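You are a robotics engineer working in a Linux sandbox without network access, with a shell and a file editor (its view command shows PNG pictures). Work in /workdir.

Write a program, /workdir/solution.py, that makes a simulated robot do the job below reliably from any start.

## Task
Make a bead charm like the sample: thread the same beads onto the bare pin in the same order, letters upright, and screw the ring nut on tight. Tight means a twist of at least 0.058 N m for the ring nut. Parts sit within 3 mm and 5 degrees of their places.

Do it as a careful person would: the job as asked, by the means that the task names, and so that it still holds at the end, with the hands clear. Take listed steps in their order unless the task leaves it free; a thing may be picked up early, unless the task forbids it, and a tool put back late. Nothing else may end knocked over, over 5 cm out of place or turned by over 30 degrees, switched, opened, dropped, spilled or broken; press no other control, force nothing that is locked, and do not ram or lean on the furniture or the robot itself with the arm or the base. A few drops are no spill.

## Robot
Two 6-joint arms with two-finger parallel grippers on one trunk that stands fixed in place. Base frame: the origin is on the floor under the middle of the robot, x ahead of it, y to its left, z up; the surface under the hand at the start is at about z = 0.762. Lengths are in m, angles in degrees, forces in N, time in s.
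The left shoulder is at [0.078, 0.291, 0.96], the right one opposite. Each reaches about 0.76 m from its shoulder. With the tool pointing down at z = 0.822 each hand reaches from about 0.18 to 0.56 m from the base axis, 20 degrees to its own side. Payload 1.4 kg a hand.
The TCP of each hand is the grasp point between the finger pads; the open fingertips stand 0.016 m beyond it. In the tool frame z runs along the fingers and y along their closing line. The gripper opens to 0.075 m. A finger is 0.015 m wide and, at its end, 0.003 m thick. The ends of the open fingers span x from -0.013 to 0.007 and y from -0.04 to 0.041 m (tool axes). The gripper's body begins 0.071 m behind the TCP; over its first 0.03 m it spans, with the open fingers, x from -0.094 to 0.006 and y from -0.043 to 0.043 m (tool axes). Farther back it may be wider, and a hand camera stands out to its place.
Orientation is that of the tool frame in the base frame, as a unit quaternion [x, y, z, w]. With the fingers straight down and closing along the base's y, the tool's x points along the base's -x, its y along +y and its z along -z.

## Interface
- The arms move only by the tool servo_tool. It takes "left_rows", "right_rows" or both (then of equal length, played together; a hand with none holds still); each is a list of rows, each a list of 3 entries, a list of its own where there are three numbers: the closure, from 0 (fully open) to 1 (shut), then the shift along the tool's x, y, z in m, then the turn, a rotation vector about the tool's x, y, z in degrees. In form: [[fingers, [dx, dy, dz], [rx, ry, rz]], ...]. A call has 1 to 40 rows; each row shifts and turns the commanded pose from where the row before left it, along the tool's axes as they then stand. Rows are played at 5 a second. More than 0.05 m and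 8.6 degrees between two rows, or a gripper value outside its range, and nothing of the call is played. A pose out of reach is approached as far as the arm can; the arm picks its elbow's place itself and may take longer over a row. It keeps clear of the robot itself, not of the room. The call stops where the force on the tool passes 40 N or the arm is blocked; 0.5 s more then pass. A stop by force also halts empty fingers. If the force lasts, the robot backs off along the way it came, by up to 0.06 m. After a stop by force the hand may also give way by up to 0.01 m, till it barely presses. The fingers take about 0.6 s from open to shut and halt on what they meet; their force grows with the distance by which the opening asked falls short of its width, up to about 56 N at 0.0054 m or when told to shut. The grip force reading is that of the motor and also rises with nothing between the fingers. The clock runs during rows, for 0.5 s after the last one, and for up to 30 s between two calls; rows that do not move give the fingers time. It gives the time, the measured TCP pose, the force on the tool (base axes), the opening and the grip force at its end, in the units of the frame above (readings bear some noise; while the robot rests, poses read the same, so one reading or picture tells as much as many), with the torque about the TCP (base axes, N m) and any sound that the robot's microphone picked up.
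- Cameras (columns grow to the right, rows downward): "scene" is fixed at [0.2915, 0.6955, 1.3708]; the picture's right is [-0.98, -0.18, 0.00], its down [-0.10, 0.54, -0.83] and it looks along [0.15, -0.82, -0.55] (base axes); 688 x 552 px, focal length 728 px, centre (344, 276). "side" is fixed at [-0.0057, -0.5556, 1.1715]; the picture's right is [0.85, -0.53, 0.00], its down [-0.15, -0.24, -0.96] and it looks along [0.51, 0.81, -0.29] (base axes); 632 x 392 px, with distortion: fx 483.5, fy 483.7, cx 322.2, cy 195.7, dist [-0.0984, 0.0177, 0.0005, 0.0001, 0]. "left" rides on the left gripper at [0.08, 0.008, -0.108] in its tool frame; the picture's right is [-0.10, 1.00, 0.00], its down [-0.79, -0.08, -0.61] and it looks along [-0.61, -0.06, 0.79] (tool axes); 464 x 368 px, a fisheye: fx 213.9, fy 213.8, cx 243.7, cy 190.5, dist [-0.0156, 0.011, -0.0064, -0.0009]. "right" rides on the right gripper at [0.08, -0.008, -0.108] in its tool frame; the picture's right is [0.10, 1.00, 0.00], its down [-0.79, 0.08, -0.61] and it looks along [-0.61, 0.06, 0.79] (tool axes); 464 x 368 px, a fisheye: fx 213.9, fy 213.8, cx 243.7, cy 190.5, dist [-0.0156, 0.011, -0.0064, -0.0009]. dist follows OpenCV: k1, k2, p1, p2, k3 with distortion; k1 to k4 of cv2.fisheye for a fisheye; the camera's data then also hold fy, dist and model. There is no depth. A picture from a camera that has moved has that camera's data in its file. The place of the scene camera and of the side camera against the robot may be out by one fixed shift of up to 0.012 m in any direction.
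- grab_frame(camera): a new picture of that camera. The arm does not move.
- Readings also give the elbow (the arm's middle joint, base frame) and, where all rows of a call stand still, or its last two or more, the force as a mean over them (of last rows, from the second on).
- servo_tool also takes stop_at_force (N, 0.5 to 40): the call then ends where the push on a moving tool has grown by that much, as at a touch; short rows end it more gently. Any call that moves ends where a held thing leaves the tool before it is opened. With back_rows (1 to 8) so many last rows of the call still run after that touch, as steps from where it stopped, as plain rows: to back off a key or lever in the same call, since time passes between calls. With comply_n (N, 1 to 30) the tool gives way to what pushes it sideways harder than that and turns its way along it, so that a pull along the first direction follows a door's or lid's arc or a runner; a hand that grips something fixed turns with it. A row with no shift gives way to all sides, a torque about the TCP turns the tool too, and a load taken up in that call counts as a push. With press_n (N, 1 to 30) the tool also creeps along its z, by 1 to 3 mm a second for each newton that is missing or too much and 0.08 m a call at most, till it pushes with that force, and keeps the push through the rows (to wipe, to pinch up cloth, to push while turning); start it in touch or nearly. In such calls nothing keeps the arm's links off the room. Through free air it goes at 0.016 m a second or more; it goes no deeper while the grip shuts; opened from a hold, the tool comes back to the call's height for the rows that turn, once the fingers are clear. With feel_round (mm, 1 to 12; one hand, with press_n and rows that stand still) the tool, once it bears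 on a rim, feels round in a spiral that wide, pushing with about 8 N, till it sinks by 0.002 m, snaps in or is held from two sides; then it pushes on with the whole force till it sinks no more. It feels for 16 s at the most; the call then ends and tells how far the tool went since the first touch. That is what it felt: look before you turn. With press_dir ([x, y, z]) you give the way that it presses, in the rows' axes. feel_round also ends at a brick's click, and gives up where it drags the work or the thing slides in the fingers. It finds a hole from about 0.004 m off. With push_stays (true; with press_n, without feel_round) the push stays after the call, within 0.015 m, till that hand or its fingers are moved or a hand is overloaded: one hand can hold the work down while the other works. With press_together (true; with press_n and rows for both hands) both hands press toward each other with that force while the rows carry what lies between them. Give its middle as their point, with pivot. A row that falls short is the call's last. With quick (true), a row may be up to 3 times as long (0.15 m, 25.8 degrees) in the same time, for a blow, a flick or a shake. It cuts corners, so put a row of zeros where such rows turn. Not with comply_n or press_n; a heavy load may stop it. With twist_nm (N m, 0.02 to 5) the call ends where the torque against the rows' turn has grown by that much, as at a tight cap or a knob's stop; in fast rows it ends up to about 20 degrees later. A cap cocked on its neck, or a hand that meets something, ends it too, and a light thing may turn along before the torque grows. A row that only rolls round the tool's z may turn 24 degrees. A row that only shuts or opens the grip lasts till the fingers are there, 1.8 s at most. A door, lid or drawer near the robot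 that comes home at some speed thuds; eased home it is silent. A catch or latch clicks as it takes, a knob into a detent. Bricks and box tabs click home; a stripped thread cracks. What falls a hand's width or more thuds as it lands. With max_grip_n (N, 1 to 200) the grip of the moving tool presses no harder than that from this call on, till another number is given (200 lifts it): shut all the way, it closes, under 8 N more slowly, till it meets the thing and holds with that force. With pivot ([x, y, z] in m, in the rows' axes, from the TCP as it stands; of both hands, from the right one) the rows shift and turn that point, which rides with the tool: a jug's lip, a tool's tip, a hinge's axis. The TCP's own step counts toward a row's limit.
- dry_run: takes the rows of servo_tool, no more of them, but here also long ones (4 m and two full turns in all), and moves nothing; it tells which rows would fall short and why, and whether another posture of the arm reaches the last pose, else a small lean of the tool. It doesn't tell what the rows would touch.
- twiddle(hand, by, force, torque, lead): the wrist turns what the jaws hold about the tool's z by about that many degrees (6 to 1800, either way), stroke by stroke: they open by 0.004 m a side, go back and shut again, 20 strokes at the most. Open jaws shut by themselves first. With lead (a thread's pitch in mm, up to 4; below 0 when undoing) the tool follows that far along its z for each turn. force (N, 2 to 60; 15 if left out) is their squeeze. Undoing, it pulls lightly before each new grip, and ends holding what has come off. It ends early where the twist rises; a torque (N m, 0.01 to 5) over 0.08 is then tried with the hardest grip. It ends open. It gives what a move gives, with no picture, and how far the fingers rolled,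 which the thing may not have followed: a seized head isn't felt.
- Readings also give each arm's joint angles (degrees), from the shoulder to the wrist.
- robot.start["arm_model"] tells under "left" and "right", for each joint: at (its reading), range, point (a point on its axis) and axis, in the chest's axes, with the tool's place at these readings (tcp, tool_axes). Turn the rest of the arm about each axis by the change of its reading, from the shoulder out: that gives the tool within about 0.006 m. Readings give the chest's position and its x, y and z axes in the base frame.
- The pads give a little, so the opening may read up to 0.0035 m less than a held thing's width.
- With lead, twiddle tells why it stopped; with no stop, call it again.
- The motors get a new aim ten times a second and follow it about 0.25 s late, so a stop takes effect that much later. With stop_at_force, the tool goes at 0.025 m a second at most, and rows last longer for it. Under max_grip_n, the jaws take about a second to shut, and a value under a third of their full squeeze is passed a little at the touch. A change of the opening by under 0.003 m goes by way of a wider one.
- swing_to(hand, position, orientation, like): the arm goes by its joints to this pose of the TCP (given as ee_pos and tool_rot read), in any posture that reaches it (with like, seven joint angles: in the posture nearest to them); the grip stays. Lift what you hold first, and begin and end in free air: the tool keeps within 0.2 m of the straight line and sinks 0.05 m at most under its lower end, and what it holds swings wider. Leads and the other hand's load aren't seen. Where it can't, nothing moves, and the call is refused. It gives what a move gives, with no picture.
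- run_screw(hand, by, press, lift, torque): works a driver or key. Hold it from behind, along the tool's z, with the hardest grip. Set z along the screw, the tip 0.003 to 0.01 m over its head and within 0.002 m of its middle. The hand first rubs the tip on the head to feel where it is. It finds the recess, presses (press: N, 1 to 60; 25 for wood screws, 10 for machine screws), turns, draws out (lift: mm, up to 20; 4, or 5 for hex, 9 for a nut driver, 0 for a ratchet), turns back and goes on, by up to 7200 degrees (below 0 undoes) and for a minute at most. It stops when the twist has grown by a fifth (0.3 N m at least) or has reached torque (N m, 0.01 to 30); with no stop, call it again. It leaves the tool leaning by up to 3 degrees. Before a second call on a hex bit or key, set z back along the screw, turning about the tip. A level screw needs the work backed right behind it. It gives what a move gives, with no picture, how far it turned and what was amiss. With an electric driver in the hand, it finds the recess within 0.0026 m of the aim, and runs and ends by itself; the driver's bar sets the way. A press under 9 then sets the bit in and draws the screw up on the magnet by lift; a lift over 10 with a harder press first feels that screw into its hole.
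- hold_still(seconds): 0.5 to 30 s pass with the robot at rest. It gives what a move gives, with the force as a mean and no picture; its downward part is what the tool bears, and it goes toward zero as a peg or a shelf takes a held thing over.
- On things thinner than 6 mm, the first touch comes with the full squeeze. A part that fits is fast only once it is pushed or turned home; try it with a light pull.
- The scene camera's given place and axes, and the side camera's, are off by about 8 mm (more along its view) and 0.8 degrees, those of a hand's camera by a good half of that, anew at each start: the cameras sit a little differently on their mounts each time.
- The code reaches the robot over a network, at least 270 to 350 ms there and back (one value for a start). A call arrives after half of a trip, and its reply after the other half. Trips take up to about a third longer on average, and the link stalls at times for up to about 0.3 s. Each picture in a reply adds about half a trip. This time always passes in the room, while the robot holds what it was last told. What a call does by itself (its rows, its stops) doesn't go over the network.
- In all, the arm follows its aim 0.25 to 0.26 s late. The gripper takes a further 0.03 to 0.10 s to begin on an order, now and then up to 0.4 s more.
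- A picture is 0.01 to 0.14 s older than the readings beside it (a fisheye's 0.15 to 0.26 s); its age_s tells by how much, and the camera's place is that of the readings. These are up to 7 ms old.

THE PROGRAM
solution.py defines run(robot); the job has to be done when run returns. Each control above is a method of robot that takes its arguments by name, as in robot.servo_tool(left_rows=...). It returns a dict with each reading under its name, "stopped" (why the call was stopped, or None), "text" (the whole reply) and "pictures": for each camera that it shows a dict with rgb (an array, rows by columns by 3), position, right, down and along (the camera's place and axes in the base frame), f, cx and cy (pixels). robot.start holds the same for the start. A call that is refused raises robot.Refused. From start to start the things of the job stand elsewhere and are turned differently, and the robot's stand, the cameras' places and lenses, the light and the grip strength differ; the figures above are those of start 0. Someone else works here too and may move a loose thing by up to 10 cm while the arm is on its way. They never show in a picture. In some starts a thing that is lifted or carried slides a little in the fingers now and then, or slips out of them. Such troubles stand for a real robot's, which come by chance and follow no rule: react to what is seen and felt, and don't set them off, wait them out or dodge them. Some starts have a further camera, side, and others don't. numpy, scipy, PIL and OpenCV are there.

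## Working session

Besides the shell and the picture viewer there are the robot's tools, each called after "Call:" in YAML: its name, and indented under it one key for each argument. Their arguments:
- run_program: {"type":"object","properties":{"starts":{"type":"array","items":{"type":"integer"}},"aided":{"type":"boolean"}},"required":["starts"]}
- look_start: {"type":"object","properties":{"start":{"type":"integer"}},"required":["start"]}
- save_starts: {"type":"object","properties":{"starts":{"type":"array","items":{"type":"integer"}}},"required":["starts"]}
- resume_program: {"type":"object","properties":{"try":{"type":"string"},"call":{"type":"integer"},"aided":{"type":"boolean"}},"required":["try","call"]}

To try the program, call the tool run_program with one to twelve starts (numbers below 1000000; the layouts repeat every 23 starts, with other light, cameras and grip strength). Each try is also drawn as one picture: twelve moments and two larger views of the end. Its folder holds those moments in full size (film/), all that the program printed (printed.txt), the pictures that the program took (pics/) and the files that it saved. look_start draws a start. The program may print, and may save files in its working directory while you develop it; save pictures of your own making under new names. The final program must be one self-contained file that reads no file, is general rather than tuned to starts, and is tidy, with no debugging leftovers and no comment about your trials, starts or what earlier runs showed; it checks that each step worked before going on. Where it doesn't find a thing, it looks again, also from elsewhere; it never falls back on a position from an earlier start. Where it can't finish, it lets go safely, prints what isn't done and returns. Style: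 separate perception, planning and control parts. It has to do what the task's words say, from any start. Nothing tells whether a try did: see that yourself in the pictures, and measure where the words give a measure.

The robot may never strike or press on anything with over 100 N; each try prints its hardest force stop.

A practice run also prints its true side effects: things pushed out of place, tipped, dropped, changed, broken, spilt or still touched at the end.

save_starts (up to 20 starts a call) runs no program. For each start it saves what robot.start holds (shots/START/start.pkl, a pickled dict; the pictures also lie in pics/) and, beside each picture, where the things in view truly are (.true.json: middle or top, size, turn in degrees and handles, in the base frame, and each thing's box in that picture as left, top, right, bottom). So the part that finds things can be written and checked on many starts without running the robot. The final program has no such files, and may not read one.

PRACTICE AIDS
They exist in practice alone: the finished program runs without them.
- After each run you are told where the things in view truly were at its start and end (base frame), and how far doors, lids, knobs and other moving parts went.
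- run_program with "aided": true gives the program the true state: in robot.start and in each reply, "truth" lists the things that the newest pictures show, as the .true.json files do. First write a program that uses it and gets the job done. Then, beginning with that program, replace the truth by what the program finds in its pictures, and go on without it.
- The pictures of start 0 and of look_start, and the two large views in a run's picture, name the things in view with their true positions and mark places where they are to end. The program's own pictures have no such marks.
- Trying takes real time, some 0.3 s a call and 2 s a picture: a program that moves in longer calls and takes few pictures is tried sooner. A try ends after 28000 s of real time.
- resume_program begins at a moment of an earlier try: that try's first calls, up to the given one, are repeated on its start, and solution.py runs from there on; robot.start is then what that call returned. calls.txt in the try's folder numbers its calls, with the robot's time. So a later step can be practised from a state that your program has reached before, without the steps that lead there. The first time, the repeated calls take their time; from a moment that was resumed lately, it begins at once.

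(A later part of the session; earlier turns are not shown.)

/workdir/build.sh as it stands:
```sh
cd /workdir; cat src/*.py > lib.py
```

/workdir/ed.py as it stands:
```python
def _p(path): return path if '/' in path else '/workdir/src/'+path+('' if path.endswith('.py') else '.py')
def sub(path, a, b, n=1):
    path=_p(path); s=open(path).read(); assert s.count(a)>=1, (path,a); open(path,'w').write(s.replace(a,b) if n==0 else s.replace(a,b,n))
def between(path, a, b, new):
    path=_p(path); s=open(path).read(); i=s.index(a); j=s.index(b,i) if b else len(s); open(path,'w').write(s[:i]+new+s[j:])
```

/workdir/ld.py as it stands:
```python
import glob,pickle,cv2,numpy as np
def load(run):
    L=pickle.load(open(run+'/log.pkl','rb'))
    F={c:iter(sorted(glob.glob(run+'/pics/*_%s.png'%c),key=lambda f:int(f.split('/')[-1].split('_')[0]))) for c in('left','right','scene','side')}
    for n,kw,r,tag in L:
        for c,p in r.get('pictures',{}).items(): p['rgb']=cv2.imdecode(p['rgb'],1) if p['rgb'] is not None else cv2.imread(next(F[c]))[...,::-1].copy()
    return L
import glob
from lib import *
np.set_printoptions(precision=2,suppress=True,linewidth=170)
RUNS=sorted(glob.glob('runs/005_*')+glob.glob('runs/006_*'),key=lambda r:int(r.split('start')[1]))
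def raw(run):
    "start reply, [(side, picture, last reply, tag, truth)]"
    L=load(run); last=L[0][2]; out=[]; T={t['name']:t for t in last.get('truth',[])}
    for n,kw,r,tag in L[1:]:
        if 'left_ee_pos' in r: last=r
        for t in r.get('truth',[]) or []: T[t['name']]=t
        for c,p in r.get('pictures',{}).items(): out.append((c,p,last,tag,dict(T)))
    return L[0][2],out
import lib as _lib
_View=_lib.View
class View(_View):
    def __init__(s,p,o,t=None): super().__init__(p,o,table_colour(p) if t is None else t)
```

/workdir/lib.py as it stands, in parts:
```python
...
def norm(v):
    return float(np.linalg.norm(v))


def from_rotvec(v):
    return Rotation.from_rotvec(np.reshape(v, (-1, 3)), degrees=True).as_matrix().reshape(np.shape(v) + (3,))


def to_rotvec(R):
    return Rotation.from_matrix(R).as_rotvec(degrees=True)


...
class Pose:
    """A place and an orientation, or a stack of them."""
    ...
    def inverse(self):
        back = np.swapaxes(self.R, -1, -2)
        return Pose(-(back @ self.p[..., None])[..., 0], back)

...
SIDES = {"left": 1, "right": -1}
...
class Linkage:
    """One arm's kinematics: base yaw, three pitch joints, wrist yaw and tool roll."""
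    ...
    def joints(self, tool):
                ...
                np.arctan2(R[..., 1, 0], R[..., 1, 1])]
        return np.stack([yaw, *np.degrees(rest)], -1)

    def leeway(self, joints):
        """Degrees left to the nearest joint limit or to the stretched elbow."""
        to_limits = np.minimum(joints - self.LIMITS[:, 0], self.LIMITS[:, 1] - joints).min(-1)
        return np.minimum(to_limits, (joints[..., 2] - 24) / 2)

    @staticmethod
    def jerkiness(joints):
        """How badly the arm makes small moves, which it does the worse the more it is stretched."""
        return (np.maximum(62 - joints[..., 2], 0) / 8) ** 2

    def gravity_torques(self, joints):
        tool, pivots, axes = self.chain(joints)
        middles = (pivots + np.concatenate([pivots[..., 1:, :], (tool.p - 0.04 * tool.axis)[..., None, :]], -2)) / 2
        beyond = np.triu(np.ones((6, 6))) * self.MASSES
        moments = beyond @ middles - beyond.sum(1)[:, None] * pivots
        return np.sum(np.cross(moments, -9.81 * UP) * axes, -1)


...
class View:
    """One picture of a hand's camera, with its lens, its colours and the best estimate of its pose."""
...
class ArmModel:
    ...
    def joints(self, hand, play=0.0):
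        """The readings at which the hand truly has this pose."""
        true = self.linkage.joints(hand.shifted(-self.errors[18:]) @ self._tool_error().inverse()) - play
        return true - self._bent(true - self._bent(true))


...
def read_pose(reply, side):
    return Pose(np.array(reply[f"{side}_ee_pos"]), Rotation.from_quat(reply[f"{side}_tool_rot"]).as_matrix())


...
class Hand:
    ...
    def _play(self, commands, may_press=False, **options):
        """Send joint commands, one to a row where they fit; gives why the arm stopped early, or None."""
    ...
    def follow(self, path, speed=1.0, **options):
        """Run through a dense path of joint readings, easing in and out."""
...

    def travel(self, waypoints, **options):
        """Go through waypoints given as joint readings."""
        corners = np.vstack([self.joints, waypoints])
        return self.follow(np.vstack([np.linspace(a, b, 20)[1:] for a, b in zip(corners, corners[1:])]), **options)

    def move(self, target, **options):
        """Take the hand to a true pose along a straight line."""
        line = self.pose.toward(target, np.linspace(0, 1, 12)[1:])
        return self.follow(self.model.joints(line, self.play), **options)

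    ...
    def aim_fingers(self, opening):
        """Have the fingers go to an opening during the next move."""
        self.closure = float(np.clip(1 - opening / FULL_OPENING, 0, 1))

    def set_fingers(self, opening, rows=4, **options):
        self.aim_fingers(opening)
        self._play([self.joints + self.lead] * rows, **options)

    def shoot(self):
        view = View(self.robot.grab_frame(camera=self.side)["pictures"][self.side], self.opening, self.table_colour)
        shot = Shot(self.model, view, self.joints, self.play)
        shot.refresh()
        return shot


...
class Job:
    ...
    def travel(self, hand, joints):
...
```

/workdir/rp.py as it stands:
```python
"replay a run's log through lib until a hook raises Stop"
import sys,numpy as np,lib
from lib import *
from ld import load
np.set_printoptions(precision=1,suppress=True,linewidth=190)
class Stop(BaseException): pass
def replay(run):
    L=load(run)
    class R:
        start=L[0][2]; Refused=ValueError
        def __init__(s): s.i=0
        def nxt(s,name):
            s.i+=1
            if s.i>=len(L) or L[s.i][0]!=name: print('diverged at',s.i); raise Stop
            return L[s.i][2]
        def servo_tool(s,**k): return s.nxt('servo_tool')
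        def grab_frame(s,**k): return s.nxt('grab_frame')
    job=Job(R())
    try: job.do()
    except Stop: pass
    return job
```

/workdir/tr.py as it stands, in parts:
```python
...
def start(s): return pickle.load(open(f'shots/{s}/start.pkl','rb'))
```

```bash
cd /workdir; cat > n4.py <<'EOF'
import sys,glob,pickle,numpy as np
from lib import *
np.set_printoptions(precision=1,suppress=True,linewidth=190)
L=pickle.load(open(sys.argv[1]+'/log.pkl','rb')); S=L[0][2]
cam=lambda p: Pose(np.array(p['position']),from_rotvec(to_rotvec(np.array([p['right'],p['down'],p['along']]).T)))
mount={s:read_pose(S,s).inverse()@cam(S['pictures'][s]) for s in SIDES}
link={s:Linkage(np.array(S["chest position"])+(0.06,0.3*SIDES[s],0)) for s in SIDES}
for rng in sys.argv[2:]:
  a,b=map(int,rng.split('-'))
  for i in range(a,b+1):
    n,kw,r,tag=L[i]
    if n=='servo_tool':
        s='left' if 'left_rows' in kw else 'right'; P=read_pose(r,s)
        rows=kw[s+'_rows']
        print(i,tag,s,'t',r['t'],'rows',len(rows),P.p*1e3,link[s].joints(P),np.array(r[s+'_contact_force']),r['stopped'],'last',np.array([norm(x[1])*1e3 for x in rows[-5:]]))
        if 'short' in r['text'] or 'thud' in r['text']: print('    ',r['text'][:300])
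    else:
        s=kw['camera']; p=r['pictures'][s]; P=cam(p)@mount[s].inverse(); print(i,'  pic',s,'age',p['age_s'],r['taken'] if not isinstance(r['taken'],dict) else '',P.p*1e3,link[s].joints(P))
  print()
EOF
python3 n4.py runs/037_start2018 219-224 247-251 387-397; grep -n "^LOOK_HEIGHT\|LOOK_HEIGHT.*=" solution.py | head -2; sed -n '/^def plan_route/,/^def sight_costs/p' solution.py;  sed -n '/^def plan_grasp/,/^class HoleSearch/p' solution.py
```

```text
219 drop_bead right t 337.6 rows 3 [449.8 -38.2 991.1] [34.3 15.1 92.4 30.2  2.9  6.4] [-1.2 -1.6 -2.2] None last [29.3 18.6  2.8]
220 pick/approach left t 342.5 rows 18 [ 195.5  474.8 1028. ] [ 51.6 -14.1 105.2  74.    0.2   3.8] [ 0.8 -1.  -1.9] None last [30.4 29.4 28.5 13.9  4.1]
221 pick/approach right t 346.5 rows 15 [688.3 -27.1 842.9] [22.9 73.5 31.9 23.3 -2.   1. ] [ 4.6  1.9 -0.9] None last [37.2 37.2 37.2 18.6  5.6]
222   pic right age 0.227  [682.7 -30.4 830.3] [22.9 73.3 34.2 23.  -2.   1. ]
223 pick/approach/sweep right t 355.6 rows 19 [ 295.8 -315.8 1037.2] [ -3.3 -15.4 104.7  70.4   1.7   3.5] [1.6 0.9 2.1] None last [27.9 27.9 27.9 13.9  4.2]
224 pick/approach/sweep left t 358.7 rows 11 [ 305.4  287.2 1032.8] [-4.  -4.5 96.  78.2  0.7  8.1] [-2.2  0.7 -2.8] None last [25.1 25.4 25.7 13.   3.9]

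247 pick/approach/sweep right t 396.1 rows 11 [ 454.  -271.8 1036.3] [ -3.7  14.9  77.1  69.3 -31.4 -62.3] [-6.9  3.  -4.9] None last [3.2 3.5 4.  2.2 0.7]
248   pic right age 0.214  [ 454.  -272.2 1036.6] [ -3.8  14.9  77.1  69.2 -31.6 -62.4]
249 pick/approach right t 408.4 rows 20 [693.6 -25.9 853.8] [24.6 72.  34.1 20.3  7.6  9.7] [-13.4  -6.5   0.1] None last [39.5 39.5 39.5 19.7  5.9]
250   pic right age 0.222  [691.2 -26.8 851.6] [24.6 71.8 34.6 20.7  7.7  9.7]
251 pick/approach/sweep right t 417.2 rows 19 [ 294.  -310.2 1038.6] [ -2.  -15.  103.9  71.6   2.    5.1] [-0.4  1.  -1.2] None last [35.5 34.1 32.7 14.6  4.1]

387 pick/approach/sweep right t 708.8 rows 11 [ 452.6 -273.2 1035.8] [ -3.9  14.8  77.2  69.5 -31.4 -62.4] [-5.7  1.7 -3.8] None last [3.4 3.6 4.1 2.3 0.7]
388   pic right age 0.221  [ 452.3 -273.6 1035.4] [ -3.9  14.7  77.4  69.4 -31.3 -62.5]
389 pick/approach right t 721.5 rows 19 [686.7 -30.7 851.7] [27.1 67.8 44.5 14.9 25.  36.9] [-10.5  -6.1  -0.1] None last [38.2 38.2 38.2 19.1  5.7]
390   pic right age 0.207  [686.3 -30.7 851.5] [27.1 67.6 44.9 14.6 24.9 36.8]
391 pick right t 728.2 rows 3 [690.7 -26.5 826.9] [27.7 73.2 39.2 15.9 27.4 40.2] [-10.   -6.1   0.1] None last [16.  14.3  2.1]
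392 pick right t 729.3 rows 1 [686.5 -21.8 825.1] [28.3 73.6 38.3 17.3 27.9 40.5] [10.6  5.8 -1.8] None last [11.2]
393 pick right t 730.4 rows 1 [683.5 -23.7 822.1] [28.3 73.3 38.8 17.9 27.9 40.6] [-6.5 -3.1 -0.9] None last [4.5]
394 pick right t 731.4 rows 1 [688.6 -21.2 826.1] [28.3 74.1 37.3 17.4 27.9 40.5] [-4.9 -3.   1.4] None last [9.7]
395 pick right t 732.4 rows 1 [687.7 -20.7 827.4] [28.4 74.  37.  18.  28.  40.6] [ 8.5  4.8 -1.2] None last [9.5]
396 pick right t 733.5 rows 1 [680.2 -25.2 806.6] [28.3 74.4 39.5 17.4 28.  40.7] [13.4  6.9 -2.9] None last [7.]
397 pick right t 734.5 rows 1 [683.3 -26.2 814.4] [28.1 73.8 39.5 17.1 27.9 40.6] [-4.1 -2.1 -1.6] None last [16.]

1788:LOOK_HEIGHT, NEAR_HEIGHT = 45 * MM, 20 * MM
def plan_route(arm, obstacles, start, goal, opening, load=None):
    """Waypoints in joint readings that lead clear of everything from start to goal."""
    def detours(joints):
        pose = arm.hand(joints)
        azimuth, high = azimuth_of(pose), np.r_[pose.p[:2], max(pose.p[2], CRUISE_Z)]
        poses = [pose.shifted(lift * UP) for lift in (0.05, 0.12)] + [pose.shifted(0.03 * UP - 0.08 * pose.axis)]
        poses += [Pose(high, R) for R in (pose.R, tool_frame(azimuth, 35), tool_frame(joints[0], 55))]
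        poses += [Pose(np.r_[(arm.linkage.base + out * level(joints[0]))[:2], z], tool_frame(joints[0], lean))
                  for out, z, lean in ((0.22, CRUISE_Z, 15), (0.35, CRUISE_Z + 0.04, 40))]
        return [joints] + [q for q in map(arm.joints, poses) if arm.linkage.leeway(q) > 2]

    ends = arm.hand(np.array([start, goal])).p
    gaps_at_ends = np.hstack(obstacles.arm_gaps(arm, np.array([start, goal]), opening, load))

    def cost(a, b):
        span = np.abs(b - a).max()
        path = np.linspace(a, b, int(span / 2) + 2)
        gaps = np.hstack(obstacles.arm_gaps(arm, path, opening, load))
        from_ends = np.linalg.norm(arm.hand(path).p[:, None] - ends, axis=-1)
        wanted = np.minimum((0.8 * gaps_at_ends - MM + 0.2 * from_ends[..., None]).min(1), 45 * MM)
        return span / 100 + np.sum(np.maximum(wanted - gaps, 0).max(0) ** 2) / (7 * MM) ** 2

    direct = cost(start, goal)
    if direct < np.abs(goal - start).max() / 100 + 0.1:
        return [goal]
    firsts = sorted(((cost(start, q), q) for q in detours(start)), key=lambda pair: pair[0])
    lasts = sorted(((cost(q, goal), q) for q in detours(goal)), key=lambda pair: pair[0])
    best, route = direct, [goal]
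    for (to_first, first), (from_last, last) in product(firsts, lasts):
        if to_first + from_last + np.abs(last - first).max() / 100 < best:
            total = to_first + cost(first, last) + from_last
            if total < best:
                best, route = total, [first, last, goal]
    return route


def pinch_point(lean, height):
    """The middle of the pads at so much above their lowest corner, in the axes of a leaning tool."""
    R = tool_frame(0, lean)
    outline = (np.c_[np.r_[FINGER_FRONT, FINGER_FRONT, FINGER_BACK[:5]], np.zeros(7), np.r_[-0.03, FINGER_Z[0], FINGER_Z[:5]]]) @ R.T
    lowest = np.argmin(outline[:, 2])
    z = outline[lowest, 2] + height
    near, far = outline[:lowest + 1][::-1], outline[lowest:]
    return np.array([(np.interp(z, near[:, 2], near[:, 0]) + np.interp(z, far[:, 2], far[:, 0])) / 2, 0, z]) @ R


def posture_costs(arm, obstacles, poses, opening, gap=12 * MM, leeway=5.0, finesse=0.3):
    """For a stack of hand poses, how near each comes to obstacles, joint limits, the stretch and the other arm's side."""
    joints = arm.joints(poses)
    (ends, rest), left = obstacles.arm_gaps(arm, joints, opening), arm.linkage.leeway(joints)
    across = -np.sign(arm.linkage.base[1]) * (poses.p - 0.15 * poses.axis)[:, 1]
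    to_tall = np.minimum(ends[:, 0] + 10 * MM, rest[:, 0])
    risks = (shortfall(ends[:, 1:], 5 * MM).sum(1) + shortfall(rest[:, 1:], gap).sum(1) + 3 * shortfall(to_tall, 30 * MM)
             + 4 * shortfall(to_tall, 12 * MM) + shortfall(left, leeway) + 5 * (left < 0))
    awkwardness = (np.maximum(across - 0.1, 0) / 0.04) ** 2 + (wrap(azimuth_of(poses) - joints[:, 0]) / 130) ** 2
    return 10 * risks + awkwardness + finesse * Linkage.jerkiness(joints)


def sight_costs(arm, obstacles, poses, point):
def plan_grasp(arms, scene, thing, like=None, unlike=()):
    """The cheapest way to take a thing, counting what follows, and staying close to one grasp and away from others."""
    shape, obstacles, at_pin = thing.kind.shape, Obstacles(scene, thing), Obstacles(scene, scene.tip)
    handle, put_downs = thing.pose.apply(shape.handle), tool_frame(np.array([[-110], [110]]), LEANS).reshape(-1, 3, 3)
    leans, heights, best = np.arange(20, 91, 7), (0, NEAR_HEIGHT, LOOK_HEIGHT), None
    threading = {arm: [plan_threading(arm, at_pin, scene.tip.place, shape, Pose(np.zeros(3), tool_frame(0, lean).T))[1]
                       for lean in leans] for arm in arms}
    for (cost, azimuth, roll, depth, width, is_square), arm in product(closing_lines(shape, thing.R, handle[2] - scene.ground(handle)), arms):
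        if best and cost + REGRASP_COST * (not is_square) > best.cost:
            break
        R, pinches = tool_frame(azimuth, LEANS, roll), np.array([pinch_point(lean, depth) for lean in LEANS])
        poses = Pose(handle - (R @ pinches[..., None])[..., 0], R)
        holes = np.array([right_way_up(shape, pose.inverse() @ thing.pose).axis for pose in poses])
        later = REGRASP_COST + regrasp_costs(shape, holes @ put_downs.transpose(0, 2, 1)).min(0)
        at_once = np.interp(lean_against(holes), leans, threading[arm], np.inf, np.inf) if is_square else np.inf
        costs = cost + np.minimum(at_once, later) + np.minimum(((LEANS - 35) / 14) ** 2, 2.5)
        costs += sum(10 * other.likeness(arm, poses) for other in unlike) + (6 - 6 * like.likeness(arm, poses) if like else 0)
        costs += np.mean([sight_costs(arm, obstacles, poses.shifted(z * UP), handle) for z in heights], axis=0)
        costs += np.max([posture_costs(arm, obstacles, poses.shifted(z * UP), opening_for(width)) for z in heights], axis=0)
        if not best or costs.min() < best.cost:
            best = Grasp(arm, poses[np.argmin(costs)], thing.pose, width, is_square, costs.min())
    return best


class HoleSearch:
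```

```bash
cd /workdir; cat > n5.py <<'EOF'
import sys,glob,pickle,numpy as np
from lib import *
np.set_printoptions(precision=1,suppress=True,linewidth=190)
rows=[]
for d in sorted(glob.glob('runs/03[47]_start*')+glob.glob('runs/03[0-3]_start*')):
    try: L=pickle.load(open(d+'/log.pkl','rb'))
    except Exception: continue
    S=L[0][2]
    cam=lambda p: Pose(np.array(p['position']),from_rotvec(to_rotvec(np.array([p['right'],p['down'],p['along']]).T)))
    mount={s:read_pose(S,s).inverse()@cam(S['pictures'][s]) for s in SIDES}
    link={s:Linkage(np.array(S["chest position"])+(0.06,0.3*SIDES[s],0)) for s in SIDES}
    for i,(n,kw,r,tag) in enumerate(L[1:],1):
        if n=='grab_frame' and L[i-1][0]=='servo_tool' and kw['camera']+'_rows' in L[i-1][1]:
            s=kw['camera']; P=cam(r['pictures'][s])@mount[s].inverse(); Q=read_pose(L[i-1][2],s)
            rows.append((norm(P.p-Q.p)*1e3,link[s].joints(Q)[2],d[5:],i,tag))
m=np.array([r[:2] for r in rows]); print(len(m))
for lo,hi in ((0,36),(36,42),(42,50),(50,60),(60,80),(80,180)):
    x=m[(m[:,1]>=lo)&(m[:,1]<hi),0]
    if len(x): print(lo,hi,len(x),np.percentile(x,[50,90,99,100]),'>1.5:',(x>1.5).sum(),'>2:',(x>2).sum())
for r in sorted(rows,reverse=True)[:40]: print('%.1f el %.0f'%r[:2],*r[2:])
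EOF
python3 n5.py; sed -n '/^class Watch/,/^def find_pin_tip/p' solution.py
```

```text
3262
0 36 12 [ 1.2  4.  13.  14.2] >1.5: 5 >2: 5
36 42 11 [0.8 1.1 1.2 1.3] >1.5: 0 >2: 0
42 50 18 [1.2 1.7 1.8 1.8] >1.5: 5 >2: 0
50 60 341 [0.9 1.4 2.1 2.4] >1.5: 23 >2: 6
60 80 1140 [0.8 1.7 2.2 2.9] >1.5: 159 >2: 31
80 180 1740 [0.8 1.5 2.2 3.5] >1.5: 167 >2: 30
14.2 el 32 037_start2018 222 pick/approach
4.0 el 34 037_start2018 306 pick/approach
3.8 el 34 037_start2018 278 pick/approach
3.5 el 84 037_start2014 205 pick/approach
3.5 el 32 037_start2018 334 pick/approach
3.4 el 92 034_start1048 42 thread/hover
3.4 el 34 037_start2018 250 pick/approach
3.1 el 127 034_start1019 426 pick
3.1 el 100 037_start2023 228 thread
2.9 el 134 037_start2014 113 pick/approach
2.9 el 110 034_start1032 380 pick
2.9 el 62 034_start1019 259 thread
2.7 el 72 037_start2023 154 pick
2.6 el 63 034_start1095 402 thread/line_up
2.5 el 125 034_start1048 530 pick
2.5 el 108 034_start1095 821 post_watch
2.5 el 65 034_start1095 264 pick
2.4 el 60 034_start1092 382 pick
2.4 el 63 034_start1092 380 pick
2.4 el 69 034_start1056 481 
2.4 el 107 037_start2018 467 pick
2.4 el 92 034_start1095 628 post_watch
2.3 el 73 034_start1001 438 pick
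2.3 el 140 037_start2023 347 thread/line_up
2.3 el 65 037_start2012 265 pick/approach
2.3 el 64 034_start1095 460 thread/line_up
2.3 el 97 037_start2023 104 thread/hover
2.3 el 105 037_start2018 469 pick
2.3 el 72 034_start1001 436 pick
2.2 el 107 037_start2018 460 pick
2.2 el 108 034_start1095 53 post_watch
2.2 el 73 037_start2023 158 pick
2.2 el 110 034_start1095 606 recover/set_down
2.2 el 53 037_start2012 373 thread/line_up
2.2 el 76 034_start1056 13 survey/sweep
2.2 el 63 037_start2022 105 thread/line_up
2.2 el 107 034_start1095 91 post_watch
2.2 el 140 034_start1080 318 thread
2.2 el 68 034_start1019 531 tighten/face_ring
2.1 el 69 037_start2023 160 pick
class Watch:
    """A resting camera's picture of the pin alone, where it shows the tip, and where the tip is for the working hand."""
    backdrop: View
    tip: np.ndarray
    aim: np.ndarray
    is_full: bool
    knows_height: bool
    has_caught: bool = False

    def _tip_in(self, view):
        """Where the tip shows in a later view: the resting arm creeps, and the pin gives way when it is touched."""
        sideways, half = unit(np.cross(UP, self.tip - view.pose.p)), 13 if self.is_full else 5
        points = self.tip + MM * (np.arange(-half, half + 0.1, 0.5)[:, None, None] * sideways - np.arange(3, 25)[:, None] * UP)
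        shifts = np.arange(-5, 5.01, 0.1)
        before = sample(self.backdrop.rgb, self.backdrop.project(points))
        changes = np.log((sample(view.rgb, view.project(points + MM * shifts[:, None, None, None] * sideways)) + 20) / (before + 20))
        changes -= np.median(changes, axis=1, keepdims=True)
        costs = np.log1p(np.sum(changes ** 2, axis=-1) / 0.1 ** 2).mean((1, 2)) + (shifts / 16) ** 2
        return self.tip + MM * shifts[np.argmin(costs)] * sideways

    def measure(self, view, shot, seen_tip, kind, inside):
        """Renew the aim from this camera's view and from the working hand's shot; gives the load's pose in that hand."""
        view.pose = self.backdrop.pose @ self.backdrop.as_read.inverse() @ view.as_read
        hand = shot.hand.shifted(self.tip - self.aim)
        patch = GripPatch(view, self.backdrop, hand.apply(inside.p), kind, shot.view.opening)
        load, inside = patch.fit(hand, inside, unit((inside.p - shot.arm.mount.p) * (1, 0, 1)), 11 * MM)
        middle = shot.hand.apply(inside.p)
        (right, down), (own_right, own_down) = picture_axes(view, self.tip), picture_axes(shot.view, self.aim)
        watched, seen = load.p - self._tip_in(view), middle - seen_tip
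        right, own_right = (unit(np.cross(UP, np.cross(*axes))) for axes in ((right, down), (own_right, own_down)))
        third, height = (down, down @ watched) if self.knows_height else (own_down, own_down @ seen)
        gap = np.linalg.solve([right, own_right, third], [right @ watched, own_right @ seen, height])
        if not self.knows_height:
            self.tip, self.knows_height = self.tip + watched - gap, True
        self.aim = middle - gap
        return inside


def find_pin_tip(view, expected, reach, headroom=5 * MM):
```

```bash
cd /workdir; sed -n 219,223p runs/037_start2018/calls.txt; cat > solution.py <<'EOF'
import numpy as np
def run(robot):
    print(robot.start['right_ee_pos'], robot.start['right_joint angles'])
    for i in range(8):
        p = robot.grab_frame(camera='right')['pictures']['right']
        print(np.round(p['position'], 4), np.round(p['along'], 3), p['age_s'])
    r = robot.servo_tool(right_rows=[[0.5, [0, 0, 0], [0, 0, 0]]] * 3)
    print(r['right_ee_pos'], r['right_joint angles'])
    robot.grab_frame(camera='right')
EOF
```

```text
219 337.6 s servo_tool
220 342.5 s servo_tool
221 346.5 s servo_tool
222 346.8 s grab_frame
223 355.6 s servo_tool
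```

Call:
resume_program:
  try: "037_start2018"
  call: 221
  aided: true

```text
start 2018: the program ran to its end; ended at 352 s after 10 calls; force stops 0; side effects: none; picture: runs/038_start2018/film.png
truly, at the start (base frame, m): black disc bead middle [0.384, -0.028, 0.768], turned -117.0 degrees; teal barrel bead middle [0.52, -0.085, 0.773], turned 14.0 degrees; green letter bead middle [0.364, -0.166, 0.771], turned -142.0 degrees; yellow letter bead middle [0.366, -0.078, 0.771], turned -82.0 degrees; orange letter bead middle [0.697, -0.034, 0.771], turned -156.0 degrees; pink letter bead middle [0.332, -0.064, 0.771], turned 87.0 degrees; white disc bead middle [0.514, 0.079, 0.774], turned -127.0 degrees; purple round bead middle [0.413, -0.11, 0.771], turned 140.0 degrees; ring nut middle [0.516, -0.133, 0.779], turned 172.0 degrees; yellow disc bead middle [0.353, 0.075, 0.774], turned -90.0 degrees; red round bead middle [0.408, 0.13, 0.777], turned -91.0 degrees; charm pin middle [0.46, -0.045, 0.855], turned -90.0 degrees; bead board middle [0.435, 0.13, 0.765], turned -90.0 degrees; white letter bead middle [0.463, 0.185, 0.777], turned -82.0 degrees; blue barrel bead middle [0.518, 0.13, 0.779], turned -99.0 degrees; folder middle [0.395, 0.429, 0.81], turned -88.0 degrees
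truly, at the end (base frame, m): black disc bead middle [0.459, -0.045, 0.796], turned -136.0 degrees; teal barrel bead middle [0.46, -0.045, 0.813], turned -8.0 degrees; green letter bead middle [0.46, -0.046, 0.833], turned -102.0 degrees; yellow letter bead middle [0.46, -0.046, 0.851], turned -149.0 degrees; orange letter bead middle [0.697, -0.034, 0.771], turned -156.0 degrees; pink letter bead middle [0.332, -0.064, 0.771], turned 87.0 degrees; white disc bead middle [0.514, 0.079, 0.774], turned -127.0 degrees; purple round bead middle [0.413, -0.11, 0.771], turned 140.0 degrees; ring nut middle [0.516, -0.133, 0.779], turned 172.0 degrees; sample charm middle [0.656, -0.147, 0.866], turned -90.0 degrees; charm pin middle [0.46, -0.045, 0.855], turned -90.0 degrees; blue barrel bead middle [0.518, 0.13, 0.779], turned -99.0 degrees; folder middle [0.395, 0.429, 0.81], turned -88.0 degrees; folder middle [0.395, 0.433, 0.8], turned -93.0 degrees; bead board middle [0.435, 0.13, 0.765], turned -90.0 degrees; folder middle [0.395, 0.451, 0.79], turned -85.0 degrees
[0.6882, -0.0272, 0.8434] [22.9, 73.4, 0.0, 32.1, 23.3, 88.0, 1.0]
[ 0.564  -0.0916  0.8391] [ 0.888  0.457 -0.046] 0.217
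[ 0.5644 -0.0912  0.8397] [ 0.888  0.457 -0.044] 0.228
[ 0.5658 -0.0909  0.8419] [ 0.888  0.458 -0.037] 0.229
[ 0.5659 -0.0909  0.842 ] [ 0.888  0.458 -0.036] 0.23
[ 0.5659 -0.0909  0.8421] [ 0.888  0.458 -0.036] 0.218
[ 0.566  -0.0909  0.8421] [ 0.888  0.458 -0.036] 0.219
[ 0.566  -0.0909  0.8422] [ 0.888  0.458 -0.036] 0.221
[ 0.5661 -0.0909  0.8423] [ 0.888  0.458 -0.035] 0.222
[0.6856, -0.0293, 0.8357] [22.9, 73.6, 0.0, 32.8, 23.4, 88.0, 1.0]
```

```bash
cd /workdir; ls runs/038_start2018/pics | grep png; python3 - <<'EOF'
import glob,cv2,numpy as np
fs=sorted(glob.glob('runs/038_start2018/pics/*_right.png'),key=lambda f:int(f.split('/')[-1].split('_')[0]))[-9:]
cv2.imwrite('n2.png',np.hstack([cv2.putText(cv2.imread(f)[40:260,160:320].copy(),f.split('/')[-1][:3],(3,14),0,.5,(0,0,255),1) for f in fs]))
EOF
```

```text
255_right.png
256_right.png
257_right.png
258_right.png
259_right.png
260_right.png
261_right.png
262_right.png
265_right.png
```

View /workdir/n2.png

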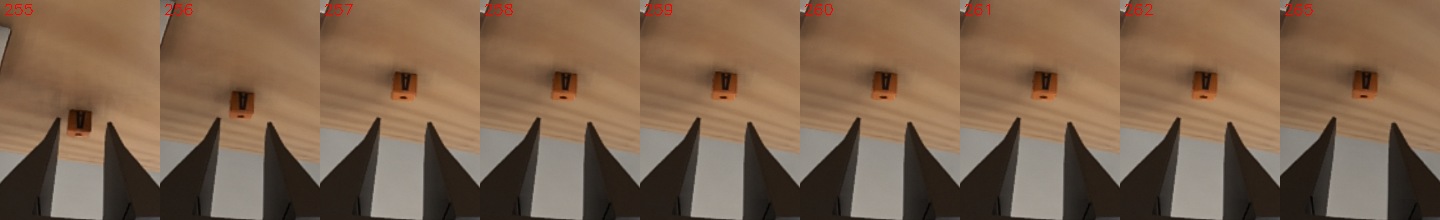

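```bash
cd /workdir; python3 - <<'EOF'
from ed import *
import glob
f=[p for p in glob.glob('/workdir/src/*.py') if 'def jerkiness' in open(p).read()][0]
sub(f,'''    def gravity_torques(self, joints):''','''    @staticmethod
    def sways(joints):
        """Whether the arm is so stretched that it swings on for a while after a move."""
        return joints[2] < 42

    def gravity_torques(self, joints):''')
between('50_control','    def travel(self, waypoints, **options):','    def move(self','''    def travel(self, waypoints):
        """Go through waypoints given as joint readings."""
        corners = np.vstack([self.joints, waypoints])
        path = np.vstack([np.linspace(a, b, 20)[1:] for a, b in zip(corners, corners[1:])])
        return self.follow(path, speed=0.4 if self.linkage.sways(path[-1]) else 1.0)

''')
between('50_control','    def set_fingers(self','        view = View(self.robot','''    def rest(self, rows, **options):
        self._play([self.joints + self.lead] * rows, **options)

    def set_fingers(self, opening, rows=4, **options):
        self.aim_fingers(opening)
        self.rest(rows, **options)

    def shoot(self):
        if self.linkage.sways(self.joints):
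            self.rest(4)
''')
EOF
sh build.sh; cp lib.py solution.py; diff sol_v6.py solution.py; grep -n "\.travel(" solution.py; timeout 400 python3 - <<'EOF'
import rp
job=rp.replay('runs/037_start2004'); print('tight',job.is_tight, job.robot.i)
EOF
```

```text
327a328,332
>     @staticmethod
>     def sways(joints):
>         """Whether the arm is so stretched that it swings on for a while after a move."""
>         return joints[2] < 42
> 
1975c1980
<     def travel(self, waypoints, **options):
---
>     def travel(self, waypoints):
1978c1983,1984
<         return self.follow(np.vstack([np.linspace(a, b, 20)[1:] for a, b in zip(corners, corners[1:])]), **options)
---
>         path = np.vstack([np.linspace(a, b, 20)[1:] for a, b in zip(corners, corners[1:])])
>         return self.follow(path, speed=0.4 if self.linkage.sways(path[-1]) else 1.0)
2019a2026,2028
>     def rest(self, rows, **options):
>         self._play([self.joints + self.lead] * rows, **options)
> 
2022c2031
<         self._play([self.joints + self.lead] * rows, **options)
---
>         self.rest(rows, **options)
2024a2034,2035
>         if self.linkage.sways(self.joints):
>             self.rest(4)
2488a2500,2504
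>     def nut_is_down(self, screwed):
>         """Whether the nut is seen on the beads or, having turned by so many degrees, has run too far to be cross-threaded."""
>         gap = self.scene.nut_height + NUT.foot[2] - self.scene.stack_top[2]
>         return min(gap, NUT_ENTRY - THREAD_PITCH * screwed / 360) < 2.5 * MM
> 
2493c2509,2510
<         ring, wary, refusals, misses = self.face_ring(hand, lean, (low + high) / 2, azimuth_of(hand.pose), False), 0, 0, 0
---
>         ring = self.face_ring(hand, lean, (low + high) / 2, azimuth_of(hand.pose), False)
>         screwed = wary = refusals = misses = 0
2502a2520
>             screwed += turned * is_flat
2505,2506c2523,2524
<             self.is_tight = refusals >= 2 and self.scene.nut_height + NUT.foot[2] < self.scene.stack_top[2] + 2.5 * MM
<             if self.is_tight or misses > 2:
---
>             self.is_tight = refusals >= 2 and self.nut_is_down(screwed)
>             if self.is_tight or misses > 2 or refusals > 5:
2091:        self.heed(hand.travel(route))
2103:            self.travel(hand, joints)
2108:        self.travel(hand, hand.model.joints(pose))
2330:            self.travel(watcher, watcher.model.joints(pose))
tight True 568
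```

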